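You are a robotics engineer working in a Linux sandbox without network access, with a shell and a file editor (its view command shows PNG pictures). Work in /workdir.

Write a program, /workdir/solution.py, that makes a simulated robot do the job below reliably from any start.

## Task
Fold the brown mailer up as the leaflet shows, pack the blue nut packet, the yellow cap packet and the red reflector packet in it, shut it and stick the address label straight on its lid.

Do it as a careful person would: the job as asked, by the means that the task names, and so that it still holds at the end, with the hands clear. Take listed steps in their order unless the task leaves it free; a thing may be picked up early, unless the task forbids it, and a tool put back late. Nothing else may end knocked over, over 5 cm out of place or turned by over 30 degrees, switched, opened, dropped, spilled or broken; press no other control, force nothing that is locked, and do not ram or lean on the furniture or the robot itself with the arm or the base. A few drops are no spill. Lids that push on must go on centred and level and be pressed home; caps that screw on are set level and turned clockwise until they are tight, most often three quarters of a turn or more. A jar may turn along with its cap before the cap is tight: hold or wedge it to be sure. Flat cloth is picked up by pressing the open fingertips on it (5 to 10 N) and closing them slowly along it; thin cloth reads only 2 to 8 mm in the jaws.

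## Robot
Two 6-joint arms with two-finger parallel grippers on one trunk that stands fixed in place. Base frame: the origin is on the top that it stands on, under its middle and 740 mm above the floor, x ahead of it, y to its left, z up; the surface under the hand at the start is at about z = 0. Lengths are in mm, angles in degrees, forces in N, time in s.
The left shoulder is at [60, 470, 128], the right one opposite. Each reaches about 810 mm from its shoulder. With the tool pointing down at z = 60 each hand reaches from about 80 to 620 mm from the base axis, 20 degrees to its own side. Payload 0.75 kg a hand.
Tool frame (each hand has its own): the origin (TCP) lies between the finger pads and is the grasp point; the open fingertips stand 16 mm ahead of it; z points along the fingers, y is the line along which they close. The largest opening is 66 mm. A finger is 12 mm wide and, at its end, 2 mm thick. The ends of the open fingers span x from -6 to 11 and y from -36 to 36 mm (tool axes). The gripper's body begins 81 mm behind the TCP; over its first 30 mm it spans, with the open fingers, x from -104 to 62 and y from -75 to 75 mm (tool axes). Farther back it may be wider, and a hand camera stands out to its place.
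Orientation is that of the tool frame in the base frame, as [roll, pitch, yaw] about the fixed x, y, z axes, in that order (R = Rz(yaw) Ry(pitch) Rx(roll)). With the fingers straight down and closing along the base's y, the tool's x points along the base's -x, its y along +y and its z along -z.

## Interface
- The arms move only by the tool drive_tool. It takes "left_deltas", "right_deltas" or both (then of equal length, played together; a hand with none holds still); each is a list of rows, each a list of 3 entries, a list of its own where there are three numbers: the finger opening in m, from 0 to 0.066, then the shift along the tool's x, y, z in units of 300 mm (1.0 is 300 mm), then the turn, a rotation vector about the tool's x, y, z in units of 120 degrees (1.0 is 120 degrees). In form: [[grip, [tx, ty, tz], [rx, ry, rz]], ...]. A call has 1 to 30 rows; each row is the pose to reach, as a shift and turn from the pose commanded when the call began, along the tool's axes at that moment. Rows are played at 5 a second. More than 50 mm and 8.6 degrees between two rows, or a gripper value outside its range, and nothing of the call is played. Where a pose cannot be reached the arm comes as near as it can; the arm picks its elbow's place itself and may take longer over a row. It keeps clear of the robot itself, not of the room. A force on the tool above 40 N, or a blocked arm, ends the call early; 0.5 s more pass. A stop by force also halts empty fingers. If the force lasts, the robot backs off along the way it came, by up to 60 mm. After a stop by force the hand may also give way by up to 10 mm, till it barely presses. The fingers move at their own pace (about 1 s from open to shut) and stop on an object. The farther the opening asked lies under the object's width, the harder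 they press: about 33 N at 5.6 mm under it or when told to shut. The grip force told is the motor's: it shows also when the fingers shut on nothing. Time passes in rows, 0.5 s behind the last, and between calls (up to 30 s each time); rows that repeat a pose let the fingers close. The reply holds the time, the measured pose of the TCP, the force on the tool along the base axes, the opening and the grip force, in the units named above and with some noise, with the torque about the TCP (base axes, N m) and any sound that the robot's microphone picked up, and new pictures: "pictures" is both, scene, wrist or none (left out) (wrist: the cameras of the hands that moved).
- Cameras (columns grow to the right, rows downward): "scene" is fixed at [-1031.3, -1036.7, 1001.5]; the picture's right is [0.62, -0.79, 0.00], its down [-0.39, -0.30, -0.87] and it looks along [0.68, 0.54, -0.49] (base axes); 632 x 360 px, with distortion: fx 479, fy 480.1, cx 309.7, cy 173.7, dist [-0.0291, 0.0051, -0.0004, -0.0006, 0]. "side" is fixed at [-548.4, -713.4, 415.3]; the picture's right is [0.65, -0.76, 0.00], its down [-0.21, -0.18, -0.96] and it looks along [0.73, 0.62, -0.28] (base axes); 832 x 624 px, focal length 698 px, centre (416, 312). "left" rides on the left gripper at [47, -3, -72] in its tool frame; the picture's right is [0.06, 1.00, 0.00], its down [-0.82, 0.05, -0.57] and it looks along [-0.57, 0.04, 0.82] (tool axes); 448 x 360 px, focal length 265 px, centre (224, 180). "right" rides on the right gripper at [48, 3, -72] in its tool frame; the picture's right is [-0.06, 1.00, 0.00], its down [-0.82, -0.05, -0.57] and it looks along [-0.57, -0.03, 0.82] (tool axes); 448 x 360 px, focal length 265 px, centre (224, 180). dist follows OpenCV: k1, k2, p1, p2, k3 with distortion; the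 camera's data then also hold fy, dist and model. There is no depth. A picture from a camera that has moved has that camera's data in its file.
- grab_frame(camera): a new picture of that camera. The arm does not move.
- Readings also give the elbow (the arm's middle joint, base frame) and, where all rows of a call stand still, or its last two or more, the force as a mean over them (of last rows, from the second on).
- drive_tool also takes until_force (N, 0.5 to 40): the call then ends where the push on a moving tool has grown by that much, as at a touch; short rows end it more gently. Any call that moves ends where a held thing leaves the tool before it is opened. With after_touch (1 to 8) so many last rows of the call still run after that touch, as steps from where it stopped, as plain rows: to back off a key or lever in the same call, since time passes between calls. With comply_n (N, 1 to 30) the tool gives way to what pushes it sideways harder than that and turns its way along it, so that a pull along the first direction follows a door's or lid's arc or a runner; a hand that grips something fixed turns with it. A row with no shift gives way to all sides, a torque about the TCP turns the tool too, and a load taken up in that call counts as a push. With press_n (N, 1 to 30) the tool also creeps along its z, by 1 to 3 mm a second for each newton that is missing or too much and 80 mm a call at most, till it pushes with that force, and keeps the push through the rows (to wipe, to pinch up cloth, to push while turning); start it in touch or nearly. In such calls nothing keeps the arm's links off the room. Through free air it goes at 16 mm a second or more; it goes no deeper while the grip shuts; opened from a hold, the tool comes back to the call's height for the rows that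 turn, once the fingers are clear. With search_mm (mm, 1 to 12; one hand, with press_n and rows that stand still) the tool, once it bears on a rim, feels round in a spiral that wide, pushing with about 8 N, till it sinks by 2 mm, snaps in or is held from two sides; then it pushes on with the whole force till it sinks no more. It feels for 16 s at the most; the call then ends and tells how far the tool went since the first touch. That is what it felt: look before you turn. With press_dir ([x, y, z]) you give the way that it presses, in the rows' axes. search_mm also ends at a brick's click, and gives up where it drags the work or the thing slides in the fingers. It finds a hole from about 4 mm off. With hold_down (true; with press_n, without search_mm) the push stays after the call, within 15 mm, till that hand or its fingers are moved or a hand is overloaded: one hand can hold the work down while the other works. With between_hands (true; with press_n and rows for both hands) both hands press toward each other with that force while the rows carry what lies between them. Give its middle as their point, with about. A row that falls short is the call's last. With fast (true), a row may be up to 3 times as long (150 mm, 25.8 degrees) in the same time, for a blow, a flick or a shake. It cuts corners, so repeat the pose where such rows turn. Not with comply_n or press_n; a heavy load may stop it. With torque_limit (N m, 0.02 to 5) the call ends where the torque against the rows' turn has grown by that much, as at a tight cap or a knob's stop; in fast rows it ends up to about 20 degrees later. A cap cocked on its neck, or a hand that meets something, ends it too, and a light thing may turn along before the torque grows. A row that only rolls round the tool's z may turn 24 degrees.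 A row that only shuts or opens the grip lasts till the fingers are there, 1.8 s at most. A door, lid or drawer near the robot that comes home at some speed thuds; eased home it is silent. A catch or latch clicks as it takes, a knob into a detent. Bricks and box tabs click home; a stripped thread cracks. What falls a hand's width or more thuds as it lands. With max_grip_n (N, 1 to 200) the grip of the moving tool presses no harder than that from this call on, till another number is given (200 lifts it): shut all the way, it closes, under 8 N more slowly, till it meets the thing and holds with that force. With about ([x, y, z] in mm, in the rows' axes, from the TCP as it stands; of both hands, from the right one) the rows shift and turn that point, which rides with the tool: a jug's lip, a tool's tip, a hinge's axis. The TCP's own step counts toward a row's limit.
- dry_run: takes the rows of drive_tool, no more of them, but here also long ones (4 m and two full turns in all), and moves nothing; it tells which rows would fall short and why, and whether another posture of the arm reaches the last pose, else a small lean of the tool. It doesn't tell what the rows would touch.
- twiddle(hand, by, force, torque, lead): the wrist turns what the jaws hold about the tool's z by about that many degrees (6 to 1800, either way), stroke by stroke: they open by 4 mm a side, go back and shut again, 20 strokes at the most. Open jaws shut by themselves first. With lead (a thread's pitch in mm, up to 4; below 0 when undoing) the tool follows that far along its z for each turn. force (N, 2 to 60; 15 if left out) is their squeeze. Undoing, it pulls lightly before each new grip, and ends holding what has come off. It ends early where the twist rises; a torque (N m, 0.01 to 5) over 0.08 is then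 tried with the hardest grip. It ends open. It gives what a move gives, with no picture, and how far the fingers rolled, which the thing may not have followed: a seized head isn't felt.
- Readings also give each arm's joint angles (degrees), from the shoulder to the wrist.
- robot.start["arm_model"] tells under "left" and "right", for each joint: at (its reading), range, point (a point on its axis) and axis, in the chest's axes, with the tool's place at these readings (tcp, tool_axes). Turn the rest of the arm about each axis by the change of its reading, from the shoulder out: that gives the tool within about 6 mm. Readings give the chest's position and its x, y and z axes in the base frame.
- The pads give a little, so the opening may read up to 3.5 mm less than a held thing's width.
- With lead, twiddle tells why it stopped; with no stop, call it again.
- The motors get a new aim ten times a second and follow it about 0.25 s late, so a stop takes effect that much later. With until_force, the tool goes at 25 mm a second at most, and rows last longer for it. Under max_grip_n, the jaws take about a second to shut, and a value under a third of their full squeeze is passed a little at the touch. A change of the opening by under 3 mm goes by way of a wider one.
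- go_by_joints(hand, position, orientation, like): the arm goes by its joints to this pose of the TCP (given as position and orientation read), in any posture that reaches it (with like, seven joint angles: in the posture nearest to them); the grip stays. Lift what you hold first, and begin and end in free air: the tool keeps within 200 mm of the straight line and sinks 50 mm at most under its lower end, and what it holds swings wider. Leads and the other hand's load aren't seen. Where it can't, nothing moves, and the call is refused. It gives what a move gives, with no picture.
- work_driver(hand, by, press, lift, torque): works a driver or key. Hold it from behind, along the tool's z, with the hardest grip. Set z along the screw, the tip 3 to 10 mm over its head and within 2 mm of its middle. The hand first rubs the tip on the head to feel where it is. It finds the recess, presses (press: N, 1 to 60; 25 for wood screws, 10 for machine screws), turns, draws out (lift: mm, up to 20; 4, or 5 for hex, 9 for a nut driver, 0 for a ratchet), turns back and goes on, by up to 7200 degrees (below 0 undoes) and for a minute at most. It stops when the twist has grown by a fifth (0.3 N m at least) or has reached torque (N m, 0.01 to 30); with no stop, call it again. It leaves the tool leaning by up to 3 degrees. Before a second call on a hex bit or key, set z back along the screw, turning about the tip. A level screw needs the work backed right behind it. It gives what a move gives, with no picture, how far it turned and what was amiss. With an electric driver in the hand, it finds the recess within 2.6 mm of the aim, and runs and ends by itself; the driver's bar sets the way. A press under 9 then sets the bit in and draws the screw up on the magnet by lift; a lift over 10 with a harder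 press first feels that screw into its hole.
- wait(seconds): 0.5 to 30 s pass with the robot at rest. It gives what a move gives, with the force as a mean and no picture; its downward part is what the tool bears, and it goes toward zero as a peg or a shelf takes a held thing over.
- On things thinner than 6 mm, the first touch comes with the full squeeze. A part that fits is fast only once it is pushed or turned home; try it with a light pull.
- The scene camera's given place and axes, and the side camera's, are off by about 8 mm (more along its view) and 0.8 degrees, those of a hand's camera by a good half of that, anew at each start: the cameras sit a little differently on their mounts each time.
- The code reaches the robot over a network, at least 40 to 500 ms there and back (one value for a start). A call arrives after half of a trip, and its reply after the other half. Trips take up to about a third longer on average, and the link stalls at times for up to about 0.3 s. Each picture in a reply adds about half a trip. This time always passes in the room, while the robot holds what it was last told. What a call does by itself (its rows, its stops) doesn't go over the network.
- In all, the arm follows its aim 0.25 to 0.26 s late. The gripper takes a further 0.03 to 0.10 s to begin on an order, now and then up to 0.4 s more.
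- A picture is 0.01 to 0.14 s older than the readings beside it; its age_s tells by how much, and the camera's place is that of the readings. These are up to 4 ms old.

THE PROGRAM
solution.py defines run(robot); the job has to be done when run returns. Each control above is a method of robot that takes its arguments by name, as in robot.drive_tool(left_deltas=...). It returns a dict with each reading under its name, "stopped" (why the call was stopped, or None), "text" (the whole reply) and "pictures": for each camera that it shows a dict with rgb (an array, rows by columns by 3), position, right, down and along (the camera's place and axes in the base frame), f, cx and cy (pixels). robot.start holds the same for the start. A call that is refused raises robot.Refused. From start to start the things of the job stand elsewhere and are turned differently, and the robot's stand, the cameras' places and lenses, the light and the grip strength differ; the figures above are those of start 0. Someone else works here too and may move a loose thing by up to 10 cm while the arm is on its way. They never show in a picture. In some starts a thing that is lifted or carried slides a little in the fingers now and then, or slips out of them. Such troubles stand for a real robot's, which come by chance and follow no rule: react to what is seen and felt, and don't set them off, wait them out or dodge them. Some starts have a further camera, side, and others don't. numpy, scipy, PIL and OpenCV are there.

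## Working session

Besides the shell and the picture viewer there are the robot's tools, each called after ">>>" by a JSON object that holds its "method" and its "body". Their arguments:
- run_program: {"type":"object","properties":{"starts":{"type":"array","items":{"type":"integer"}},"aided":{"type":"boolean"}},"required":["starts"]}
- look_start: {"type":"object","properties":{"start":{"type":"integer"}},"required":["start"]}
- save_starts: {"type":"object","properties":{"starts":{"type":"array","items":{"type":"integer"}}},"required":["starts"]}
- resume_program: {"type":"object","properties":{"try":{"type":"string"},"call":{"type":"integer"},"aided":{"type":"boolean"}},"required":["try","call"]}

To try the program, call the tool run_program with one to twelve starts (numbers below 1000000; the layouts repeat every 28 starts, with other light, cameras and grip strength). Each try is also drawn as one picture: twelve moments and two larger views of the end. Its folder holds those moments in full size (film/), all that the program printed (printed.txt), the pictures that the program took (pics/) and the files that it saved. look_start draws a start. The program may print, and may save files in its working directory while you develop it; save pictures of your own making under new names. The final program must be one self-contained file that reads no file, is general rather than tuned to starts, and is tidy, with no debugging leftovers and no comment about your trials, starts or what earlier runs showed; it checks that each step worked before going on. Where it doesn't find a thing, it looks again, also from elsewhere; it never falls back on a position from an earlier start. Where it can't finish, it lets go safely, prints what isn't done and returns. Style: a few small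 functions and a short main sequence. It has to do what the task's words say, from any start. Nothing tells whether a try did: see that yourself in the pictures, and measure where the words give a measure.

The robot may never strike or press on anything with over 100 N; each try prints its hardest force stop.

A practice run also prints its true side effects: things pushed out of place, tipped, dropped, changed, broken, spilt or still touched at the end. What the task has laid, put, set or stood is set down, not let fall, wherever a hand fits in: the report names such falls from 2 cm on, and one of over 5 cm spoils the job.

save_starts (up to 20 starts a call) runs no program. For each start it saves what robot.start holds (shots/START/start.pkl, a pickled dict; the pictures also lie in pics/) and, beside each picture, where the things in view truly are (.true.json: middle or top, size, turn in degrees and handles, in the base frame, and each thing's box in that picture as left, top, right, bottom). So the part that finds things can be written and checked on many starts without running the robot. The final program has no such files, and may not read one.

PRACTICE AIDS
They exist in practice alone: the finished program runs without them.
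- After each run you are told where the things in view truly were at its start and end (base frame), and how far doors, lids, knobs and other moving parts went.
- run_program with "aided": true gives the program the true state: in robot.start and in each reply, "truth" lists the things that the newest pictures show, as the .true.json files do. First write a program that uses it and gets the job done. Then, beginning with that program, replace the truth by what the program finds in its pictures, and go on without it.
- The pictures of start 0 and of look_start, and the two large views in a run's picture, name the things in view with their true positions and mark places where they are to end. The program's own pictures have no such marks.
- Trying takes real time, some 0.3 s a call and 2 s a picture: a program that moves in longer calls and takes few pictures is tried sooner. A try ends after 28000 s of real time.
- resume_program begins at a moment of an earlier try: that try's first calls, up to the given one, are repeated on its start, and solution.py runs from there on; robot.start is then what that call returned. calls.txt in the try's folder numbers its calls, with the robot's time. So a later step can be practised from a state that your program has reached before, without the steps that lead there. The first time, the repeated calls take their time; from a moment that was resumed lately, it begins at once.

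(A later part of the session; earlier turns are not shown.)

```bash
cd /workdir; for s in 5; do echo "#### $s"; sed -n '/^== right wall/,$p' runs/052_start$s/log.txt | grep -v "^TEXT" | sed 's/<right_wall//; s/ t=[0-9]*//; s/box=//; s/work_in://' | cut -c1-140 | sed -n '37,76p'; done
```

```text
#### 5
174 1169 [214 173 -1]t0 R[-14 -94 32] e[-2 2 -1] F[0 3 17] g=8.6 o90.4 t60.5 i119.1 tab(91.7,3.7) f87.1 b91.6 
175 1170 [214 173 -1]t0 R[-14 -94 24] e[-2 2 -4] F[0 3 19] g=9.0 o90.4 t61.2 i118.4 tab(91.7,3.6) f87.7 b91.6 
176 1169 [213 174 -1]t0 R[-13 -95 22] e[-2 2 -7] F[0 0 -1] g=8.6 o90.4 t61.8 i117.8 tab(91.7,3.5) f90.9 b91.6 
177 1170 [212 173 -1]t0 R[-13 -94 20] e[-3 2 -4] F[1 3 16] g=9.0 o90.4 t61.5 i118.1 tab(91.7,3.6) f91.1 b91.6 
178 1169 [212 173 -1]t0 R[-13 -94 19] e[-3 2 -6] F[0 -1 -2] g=9.0 o90.4 t61.4 i118.2 tab(91.7,3.6) f91.3 b91.6 
179 1170 [212 173 -1]t0 R[-13 -94 16] e[-3 2 -5] F[2 4 8] g=9.0 o90.4 t61.3 i118.4 tab(91.8,3.6) f91.4 b91.6 
180 1169 [213 173 -1]t1 R[-12 -93 19] e[-1 2 -2] F[1 5 2] g=9.0 o90.4 t60.7 i118.8 tab(91.6,3.6) f91.4 b91.6 
181 1170 [213 174 -1]t0 R[-13 -95 15] e[-2 2 -2] F[1 3 8] g=9.0 o90.4 t60.7 i118.8 tab(91.6,3.6) f91.5 b91.6 
182 1169 [212 173 -1]t0 R[-12 -94 16] e[-2 2 -1] F[0 2 -0] g=9.0 o90.4 t60.7 i118.8 tab(91.6,3.6) f91.5 b91.6 
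183 1170 [212 174 -1]t0 R[-12 -94 13] e[-2 2 0] F[0 2 4] g=9.3 o90.4 t60.7 i118.8 tab(91.6,3.6) f91.5 b91.6 
184 1171 [212 174 -1]t0 R[-12 -94 13] e[-2 2 -0] F[0 -1 0] g=8.6 o90.4 t60.7 i118.9 tab(91.7,3.6) f91.5 b91.6 
185 release:822 [212 174 -1]t0 L[-50 96 108] e[2 -1 -1] F[0 0 -0] g=29.8 
186 travel:797<pinch<grab_back [212 173 -1]t0 L[66 151 79] e[2 1 1] F[1 0 2] g=55.7 
187 pinch:870<grab_back [212 173 -1]t0 L[61 77 47] e[-2 0 -0] F[0 1 1] g=55.7 
188 pinch:871<grab_back [214 173 -1]t0 L[59 77 46] e[-2 0 -1] F[1 -1 2] g=2.6 back=90
189 stand_up:1194 [212 173 0]t0 L[60 77 46] e[2 1 -2] F[5 0 5] g=1.9 
190 1163 [210 169 0]t1 R[-12 -93 18] e[-2 -1 -16] F[3 12 -5] g=9.0 o90.4 t60.3 i119.3 tab(91.7,3.7) f91.4 b89.4 
191 1163 [207 167 1]t1 R[-13 -91 17] e[-4 -2 -17] F[3 11 -8] g=13.8 o90.4 t51.3 i123.2 tab(87.0,4.8) f91.4 b89.5 
192 1163 [209 169 0]t3 R[-13 -93 24] e[-4 -3 -10] F[-3 -10 -2] g=9.0 o90.5 t58.3 i121.1 tab(91.6,3.9) f91.4 b89.6 Louter=3
193 1163 [209 169 0]t3 R[-13 -93 24] e[-4 -1 -9] F[-3 -11 -2] g=8.6 o90.4 t60.0 i119.5 tab(91.7,3.7) f91.4 b89.7 
194 1169 [208 170 0]t1 R[-12 -95 16] e[-4 -2 -17] F[0 3 3] g=9.0 o90.4 t60.5 i119.1 tab(91.7,3.7) f91.4 b89.8 Louter=1
195 1170 [208 170 0]t0 R[-12 -95 14] e[-4 -2 -15] F[1 2 16] g=9.0 o90.4 t60.7 i118.9 tab(91.7,3.6) f91.4 b89.8 
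196 1169 [208 170 0]t1 R[-12 -93 18] e[-4 -1 -11] F[-1 -4 -3] g=9.0 o90.4 t60.6 i119.0 tab(91.7,3.6) f91.4 b89.9 
197 1170 [209 171 0]t0 R[-13 -94 14] e[-4 0 -11] F[-1 2 13] g=9.0 o90.4 t60.6 i119.0 tab(91.7,3.6) f91.4 b89.9 
198 1169 [209 171 0]t1 R[-13 -94 16] e[-4 0 -9] F[-2 -4 -4] g=9.0 o90.4 t60.6 i119.0 tab(91.7,3.6) f91.4 b90.0 
199 1170 [209 172 0]t0 R[-13 -95 12] e[-4 0 -9] F[0 0 5] g=9.0 o90.4 t60.6 i119.0 tab(91.7,3.6) f91.4 b90.0 
200 1169 [209 172 0]t1 R[-13 -94 15] e[-4 0 -6] F[0 4 -0] g=9.0 o90.4 t60.6 i119.0 tab(91.7,3.6) f91.4 b90.0 
201 1170 [209 172 0]t0 R[-12 -94 11] e[-3 0 -6] F[-1 0 6] g=9.0 o90.4 t60.6 i119.0 tab(91.7,3.6) f91.4 b90.1 
202 1169 [209 172 0]t0 R[-12 -94 11] e[-3 0 -6] F[2 5 2] g=9.0 o90.4 t60.6 i118.9 tab(91.6,3.6) f91.4 b90.1 
203 1170 [209 172 0]t0 R[-12 -94 10] e[-3 0 -3] F[-2 -1 4] g=9.3 o90.4 t60.6 i118.9 tab(91.6,3.6) f91.4 b90.1 
204 1171 [209 172 0]t0 R[-12 -94 10] e[-3 0 -3] F[0 0 -0] g=8.6 o90.4 t60.6 i119.0 tab(91.7,3.6) f91.4 b90.2 
205 press_home:1178 [209 172 0]t0 R[-12 -94 10] e[-3 0 -3] F[-1 -2 -1] g=9.0 o90.4 t60.6 i119.0 tab(91.7,3.6) f91.4 b90.2 
206 press_home:1179 [209 172 0]t0 R[-11 -93 56] e[-2 0 -7] F[-1 -4 -2] g=24.3 o83.9 t36.8 i92.7 tab(50.7,32.8) f91.4 b90.7 
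207 press_home:1182 [208 171 0]t2 R[-10 -91 64] e[-2 0 -11] F[3 10 -3] g=8.0 o90.4 t38.8 i128.2 tab(80.2,7.0) f91.4 b90.9 
208 press_home:1183 [208 172 0]t0 R[-10 -93 56] e[-2 -1 -7] F[0 2 17] g=8.0 o90.5 t41.0 i127.5 tab(81.6,6.5) f91.4 b91.0 
209 let_up:818<press_home [206 165 0]t10 R[-5 -84 96] e[1 1 -7] F[-1 -4 -12] g=7.7 o90.4 t38.4 i128.2 tab(79.9,7.2) f91.4 b91.2 Louter=3
210 release:822 [206 165 0]t10 L[62 157 79] e[0 -1 -0] F[0 -1 -3] g=29.4 Ltop=2
211 travel:797<watch<inspect [206 165 0]t10 L[32 167 260] e[2 0 -1] F[-1 0 -2] g=29.4 front=84 lid=3
212 watch:839<inspect [206 165 0]t10 L[32 167 261] e[1 0 0] F[0 0 -3] g=65.6 
213 travel:797<watch<inspect [296 0 88]t24 R[-8 82 266] e[0 0 3] F[2 6 2] g=7.7 Rtop=36
```

```bash
cd /workdir
for s in 12 25; do sed -n '/^== right wall/,$p' runs/052_start$s/log.txt | grep "raise_side:113[69]\|stand_up\|roll_over" | sed 's/<right_wall//; s/ t=[0-9]*//; s/box=//; s/ e\[[^]]*\]//g' | cut -c1-150 | head -8; done; sed -n '/^== right wall/,$p' runs/050_start12/log.txt | grep "raise_side\|stand_up\|roll_over" | sed 's/<right_wall//; s/ t=[0-9]*//; s/box=//; s/ e\[[^]]*\]//g' | cut -c1-150 | sed -n 4,12p;  grep -h "Rtop" runs/03[0-3]_start0/printed.txt | sed 's/ t=[0-9.]*//; s/box=[^ ]*//; s/ err=\[[^]]*\]//g' | cut -c1-150 | head -24
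```

```text
157 raise_side:1136 [206 176 -2]t6 L[76 77 47] F[0 2 4] g=2.1 R[-4 -159 76] F[-1 -4 0] g=66.0 back=74 Rinner=7 Router=24 Rtop=8
159 raise_side:1139 [207 176 -1]t1 R[-9 -73 122] F[-2 -5 -1] g=66.0 back=68 Router=84
160 stand_up:1194 [207 175 -1]t0 L[57 76 50] F[-2 6 14] g=2.6 back=91 lid=2 Rinner=5 Rtop=6
161 roll_over:1150 [207 175 -1]t0 R[-9 -36 111] F[-2 -8 1] g=66.0 Rfrontear=93 Rinner=14 Rtop=39
162 roll_over:1151 [207 175 -1]t0 R[-7 -58 93] F[1 4 2] g=0.0 Rbackear=90 Rinner=11 Router=90 Rtop=42
163 roll_over:1152 [207 175 -1]t0 R[-8 -91 79] F[2 6 2] g=65.8 Rtop=46 Rwing=-2
164 roll_over:1153 [207 175 -1]t0 R[-10 -104 41] F[1 11 2] g=66.0 Rfrontear=89 Rinner=80 Router=88 Rtop=59
165 roll_over:1154 [207 173 0]t0 R[-11 -89 43] F[-2 -12 14] g=22.4 Rinner=92 Rwing=6
153 raise_side:1136 [203 180 -1]t5 L[82 70 45] F[0 3 2] g=1.9 R[-3 -163 76] F[0 -4 -1] g=66.0 back=74 Rinner=7 Router=25 Rtop=8
155 raise_side:1139 [203 179 -1]t1 R[-4 -77 124] F[-2 -5 -1] g=66.0 back=69 Rfrontear=87 Router=83
156 stand_up:1194 [204 179 -1]t0 L[62 71 48] F[4 1 7] g=2.4 back=92 lid=0 Rtop=6 Rwing=-5
157 roll_over:1150 [204 179 -1]t0 R[-4 -40 113] F[-2 -7 2] g=66.0 lid=-2 Rfrontear=91 Rinner=40 Rtop=15
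158 roll_over:1151 [204 179 -1]t0 R[-3 -63 93] F[2 5 2] g=0.0 Rbackear=90 Router=90
159 roll_over:1152 [204 179 -1]t0 R[-3 -95 81] F[1 5 2] g=65.8 Rinner=42
160 roll_over:1153 [203 176 1]t0 R[-7 -106 42] F[2 11 3] g=66.0 Rfrontear=89 Rinner=122 Rtop=13
161 roll_over:1154 [203 176 1]t0 R[-8 -91 44] F[-2 -8 10] g=22.3 Rinner=126 Rtop=17
212 raise_side:1038 [207 174 0]t6 L[73 76 45] F[0 2 3] g=2.1 R[-7 -158 76] F[-1 -4 -2] g=65.8 back=76 Rinner=7 Router=25 Rtop=8
213 raise_side:1039 [206 174 0]t6 L[74 76 45] F[0 1 14] g=2.3 
214 raise_side:1041 [207 174 0]t2 R[-8 -74 123] F[-1 -5 -1] g=65.8 back=71 Rfrontear=88 Router=84
216 roll_over:1052 [207 174 0]t0 R[-8 -36 111] F[-1 -7 0] g=66.0 Rfrontear=93 Rinner=12 Rtop=41
217 roll_over:1053 [206 174 0]t0 R[-7 -60 93] F[1 4 2] g=0.0 Rbackear=90 Router=90
218 roll_over:1054 [206 174 0]t0 R[-7 -90 80] F[2 5 2] g=65.8 Rinner=10 Rtop=46
219 roll_over:1055 [207 173 0]t0 R[-10 -105 38] F[2 10 1] g=66.0 Rfrontear=89 Rinner=92 Router=88 Rtop=52
220 roll_over:1056 [208 171 1]t0 R[-12 -88 40] F[-2 -11 5] g=21.3 Rfrontear=92 Rinner=105 Router=90 Rtop=47
221 roll_over:1057 [208 171 1]t0 R[-12 -88 40] F[1 4 8] g=20.8 Rinner=108 Rtop=45
lowered  R tip=[  1 -158  76] F=[-1 -3 -1] g=66.0 L tip=[-59 81 37] F=[0 2 7] g=1.9 front=88 Rinner=7 Router=30 Rtop=8 Rwing=1
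roll 120  R tip=[ 2 -56 120] F=[-1 -6 -1] g=66.0 Rbackear=91 Rinner=11 Router=90 Rtop=13
roll 150  R tip=[ 1 -40 109] F=[-1 -6 2] g=66.0 Rbackear=94 Rinner=13 Rtop=41
shut  R tip=[ 1 -63 89] F=[2 5 3] g=0.0 back=72 Rbackear=92 Rinner=11 Rtop=46
opened  R tip=[ -0 -95 78] F=[3 5 2] g=65.8 Rbackear=90 Router=88 Rtop=48
roll 180  R tip=[ 0 -87 66] F=[-2 -4 2] g=65.8 Rbackear=99 Rinner=19 Router=90 Rtop=61
roll 205  R tip=[ -0 -89 53] F=[-2 -6 3] g=65.8 Rinner=51 Rtop=55
roll 225  R tip=[ -0 -95 44] F=[2 8 6] g=65.8 Rbackear=93 Rinner=80 Rtop=46
closing  R tip=[ 2 -87 40] F=[ -4 -10 16] g=26.4 Rbackear=89 Rinner=106 Rtop=35
squeezed  R tip=[ 2 -87 40] F=[-4 -9 17] g=25.7 Rinner=111 Rtop=31
lowered  R tip=[ -9 -157  75] F=[-0 -3 -1] g=66.0 L tip=[56 76 74] F=[ 3 -1 10] g=1.9 back=89 lid=7 Rinner=7 Router=28 Rtop=8
roll 90  R tip=[ 5 -98 112] F=[ -4 -24  1] g=66.0 lid=10 Rbackear=89 Rfrontear=87 Rinner=-11 Router=79 Rtop=-9 Rwing=-10
roll 120  R tip=[ -6 -61 118] F=[-1 -7 -0] g=66.0 lid=6 Rfrontear=90 Rinner=8 Router=90 Rtop=11 Rwing=-1
roll 150  R tip=[ -6 -44 109] F=[-2 -6 2] g=65.8 Rfrontear=92 Rinner=13 Rtop=38 tuck=20
shut  R tip=[ -6 -67 89] F=[2 4 1] g=0.0 Rfrontear=90 Rinner=11 Rtop=42
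opened  R tip=[ -6 -99 77] F=[2 5 2] g=66.0 Rtop=45
roll 180  R tip=[ -6 -93 67] F=[-2 -8 4] g=66.0 Rfrontear=94 Rinner=14 Rtop=63 Rwing=-3
roll 205  R tip=[ -8 -92 60] F=[-4 -9 8] g=66.0 lid=3 Rfrontear=96 Rinner=23 Rtop=71 Rwing=-5
closing  R tip=[-12 -94 33] F=[-1 -6 12] g=12.0 Rfrontear=90 Rinner=106 Rtop=67
squeezed  R tip=[-13 -96 26] F=[-1 -6 3] g=8.2 back=91 Rinner=117 Rtop=63
released  R tip=[-13 -96 78] F=[-1 -2 -2] g=40.1 Rfrontear=85 Rinner=64 Router=54 Rtop=39
lowered  R tip=[ -5 -160  74] F=[-1 -4 -1] g=66.0 L tip=[81 75 69] F=[ 3 0 12] g=1.9 back=73 lid=5 Rinner=7 Router=25 Rtop=8
roll 120  R tip=[ -9 -55 120] F=[-2 -6 0] g=66.0 Rbackear=98 Rfrontear=106 Rinner=9 Router=93 Rtop=11
roll 150  R tip=[-10 -39 110] F=[-2 -4 1] g=66.0 front=78 Rbackear=106 Rfrontear=124 Rinner=13 Router=96 Rtop=32
```

```bash
cd /workdir
python3 - <<'E'
from PIL import Image
import glob
f=sorted(glob.glob('runs/052_start10/film/*'))
print(f[-4:])
E
sed -n 1,45p dev/chk.py | cut -c1-220
```

```text
['runs/052_start10/film/08_140s.png', 'runs/052_start10/film/09_170s.png', 'runs/052_start10/film/10_190s.png', 'runs/052_start10/film/11_217s.png']
import numpy as np, cv2
from scipy.spatial import ConvexHull
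from itertools import product
for f in ('geo','box','see','arm'): exec(open(f'/workdir/dev/{f}.py').read())
class Hull:
    def __init__(s, pts):
        pts=np.array(pts,float); h=ConvexHull(pts); s.v=pts[h.vertices]; s.eq=np.unique(h.equations.round(4),axis=0)
        s.faces=[]
        P=[]
        for e in s.eq:
            f=s.v[np.abs(s.v@e[:3]+e[3])<.1]
            if len(f)<3: continue
            c=f.mean(0); a=unit(f[0]-c); b=np.cross(e[:3],a); f=f[np.argsort(np.arctan2((f-c)@b,(f-c)@a))]; s.faces.append(f)
            for p,q in zip(f,np.roll(f,1,0)):
                P+=list(np.linspace(p,q,int(np.linalg.norm(p-q)/5)+2))
        s.p=np.unique(np.round(P,1),axis=0); s.c=s.v.mean(0); s.r=np.linalg.norm(s.v-s.c,axis=1).max()
def cube(x,y,z): return Hull(list(product(x,y,z)))
def cyl(r,z0,z1): return Hull([(r*np.cos(a),r*np.sin(a),z) for a in np.arange(12)*np.pi/6 for z in (z0,z1)])
FING=Hull([(x,y,16.3) for x in(-1.5,8.3) for y in(0,2)]+[(x,y,-39) for x in(-23,30) for y in(4.3,30)]+[(x,y,-81) for x in(-23,30) for y in(7,26)])
HANDP={'rail':cube((-30,30),(-73,73),(-100,-81)),'motor':cube((-28,28),(-38,38),(-215,-100)),'bracket':cube((-108,-28),(-25,25),(-133,-90)),'cam':cube((38,62),(-24,24),(-95,-65))}
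FORE=cyl(27,0,300); UPPER=cyl(32,0,306)
WORLD={'foot':(cyl(50,0,45),shift(-10,0,0)),'block':(cyl(38,45,115),shift(-10,0,0)),'bar':(cyl(22,0,500),shift(-10,0,110)@turn('y',-17.5)),
 'lbase':(cyl(75,0,165),shift(60,470,0)),'lbase2':(cube((-150,160),(-95,95),(6,14)),shift(60,470,0)),'lbox':(cube((-200,-70),(-55,55),(6,65)),shift(60,470,0)),'rbase':(cyl(75,0,165),shift(60,-470,0)),
 'leaflet':(Hull([(x,y,z) for y in(-100,400) for x,z in((400,0),(593,265),(593,0))]),np.eye(4)),
 'board':(cube((-40,360),(-320,-73),(0,12)),np.eye(4)),'feeder':(cube((185,345),(-300,-105),(0,87)),np.eye(4))}
PH={n:Hull([(x,y,z) for x,y in p[3] for z in(0,3)]) for n,p in PANELS.items()}
def hand_parts(T,g,side=None,near=None):
    d={k:(h,T) for k,h in HANDP.items()}
    d['f+']=(FING,T@shift(0,g/2,0)); d['f-']=(FING,T@np.diag([1,-1,1,1.])@shift(0,g/2,0))
    q=joints_for(side,T,near) if side else None
    if q is not None:
        F=links(side,q); d['fore']=(FORE,F[3]); d['upper']=(UPPER,F[1]@turn('y',11.2))
    return d,q
def box_parts(B,ang): return {n:(PH[n],B@F) for n,F in panel_frames(ang).items()}
def dist(a,b):
    (h,T),(k,U)=a,b
    d=np.linalg.norm(apply(T,h.c)-apply(U,k.c))-h.r-k.r
    if d>40: return d
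    M=inv(U)@T
    return min((apply(M,h.p)@k.eq[:,:3].T+k.eq[:,3]).max(1).min(),(apply(inv(M),k.p)@h.eq[:,:3].T+h.eq[:,3]).max(1).min())
def near_pairs(A,Bp,lim,tag=''):
    return {f'{tag}{a}/{b}':round(d) for a in A for b in Bp if (d:=dist(A[a],Bp[b]))<lim}
def check(hands,B=None,ang={},lim=12,fl=3,near={}):
    """hands: {side:(T,gap)}"""
    out={}; P={}; Q={}
```

View /workdir/runs/052_start10/film.png

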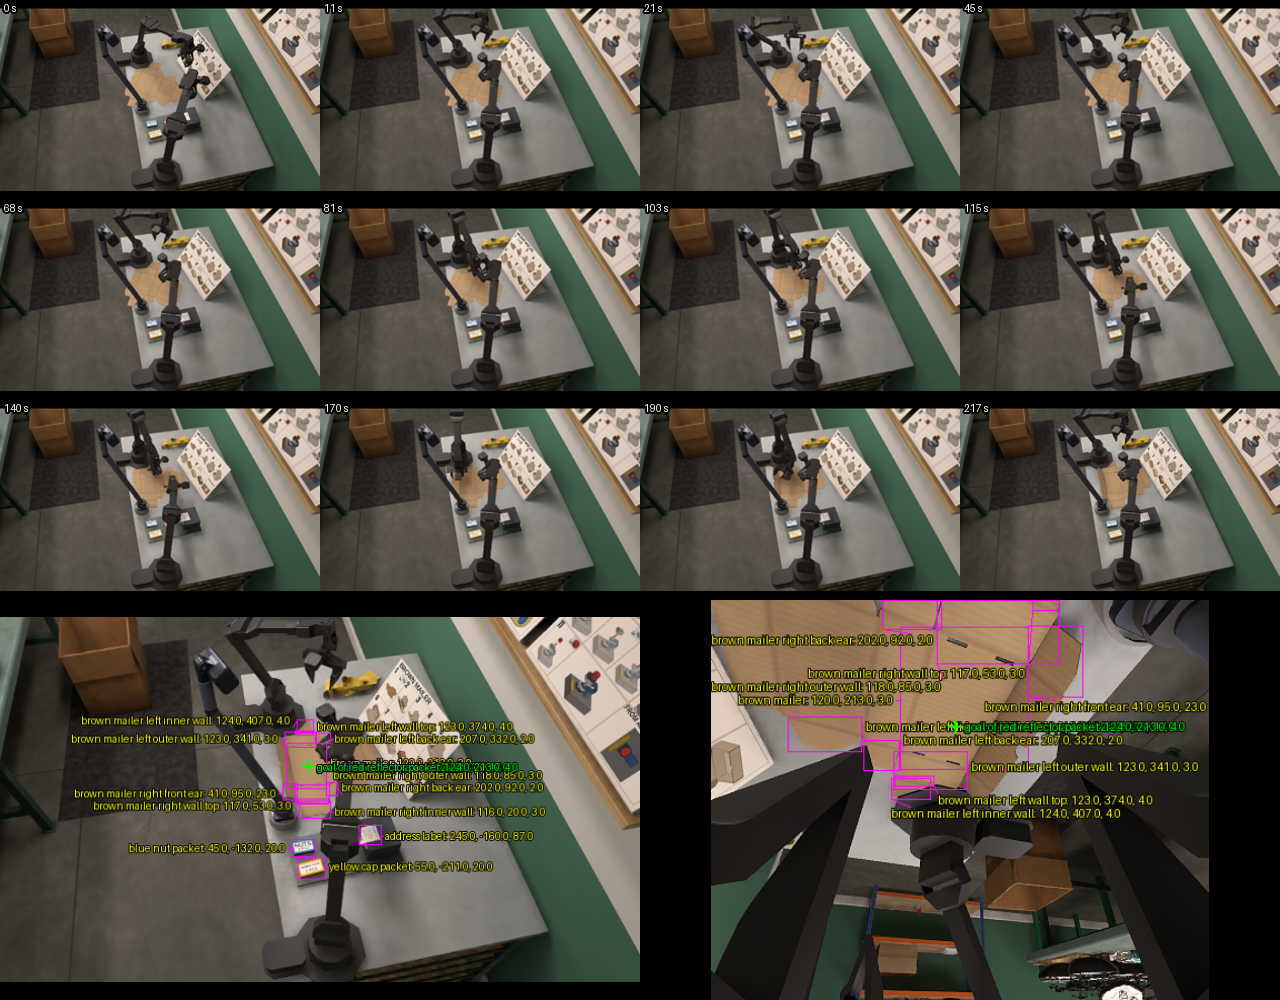

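```bash
cd /workdir; ls; ls dev; wc -l dev/*.py
```

```text
__pycache__
bundle.pkl
cal.pkl
dev
dev_old
fing.pkl
parts.py
pics
runs
shots
solution.py
start0
tab.py
arm.py
box.py
chk.py
dbg.py
dry.py
dryx.py
fold.py
geo.py
goods.py
hands.py
main.py
mk.sh
mont.py
off.py
old
see.py
t.py
var.py
  184 dev/arm.py
   67 dev/box.py
   81 dev/chk.py
  105 dev/dbg.py
   61 dev/dry.py
    9 dev/dryx.py
  416 dev/fold.py
  122 dev/geo.py
  174 dev/goods.py
  156 dev/hands.py
   53 dev/main.py
   15 dev/mont.py
   37 dev/off.py
  356 dev/see.py
   15 dev/t.py
    4 dev/var.py
 1855 total
```

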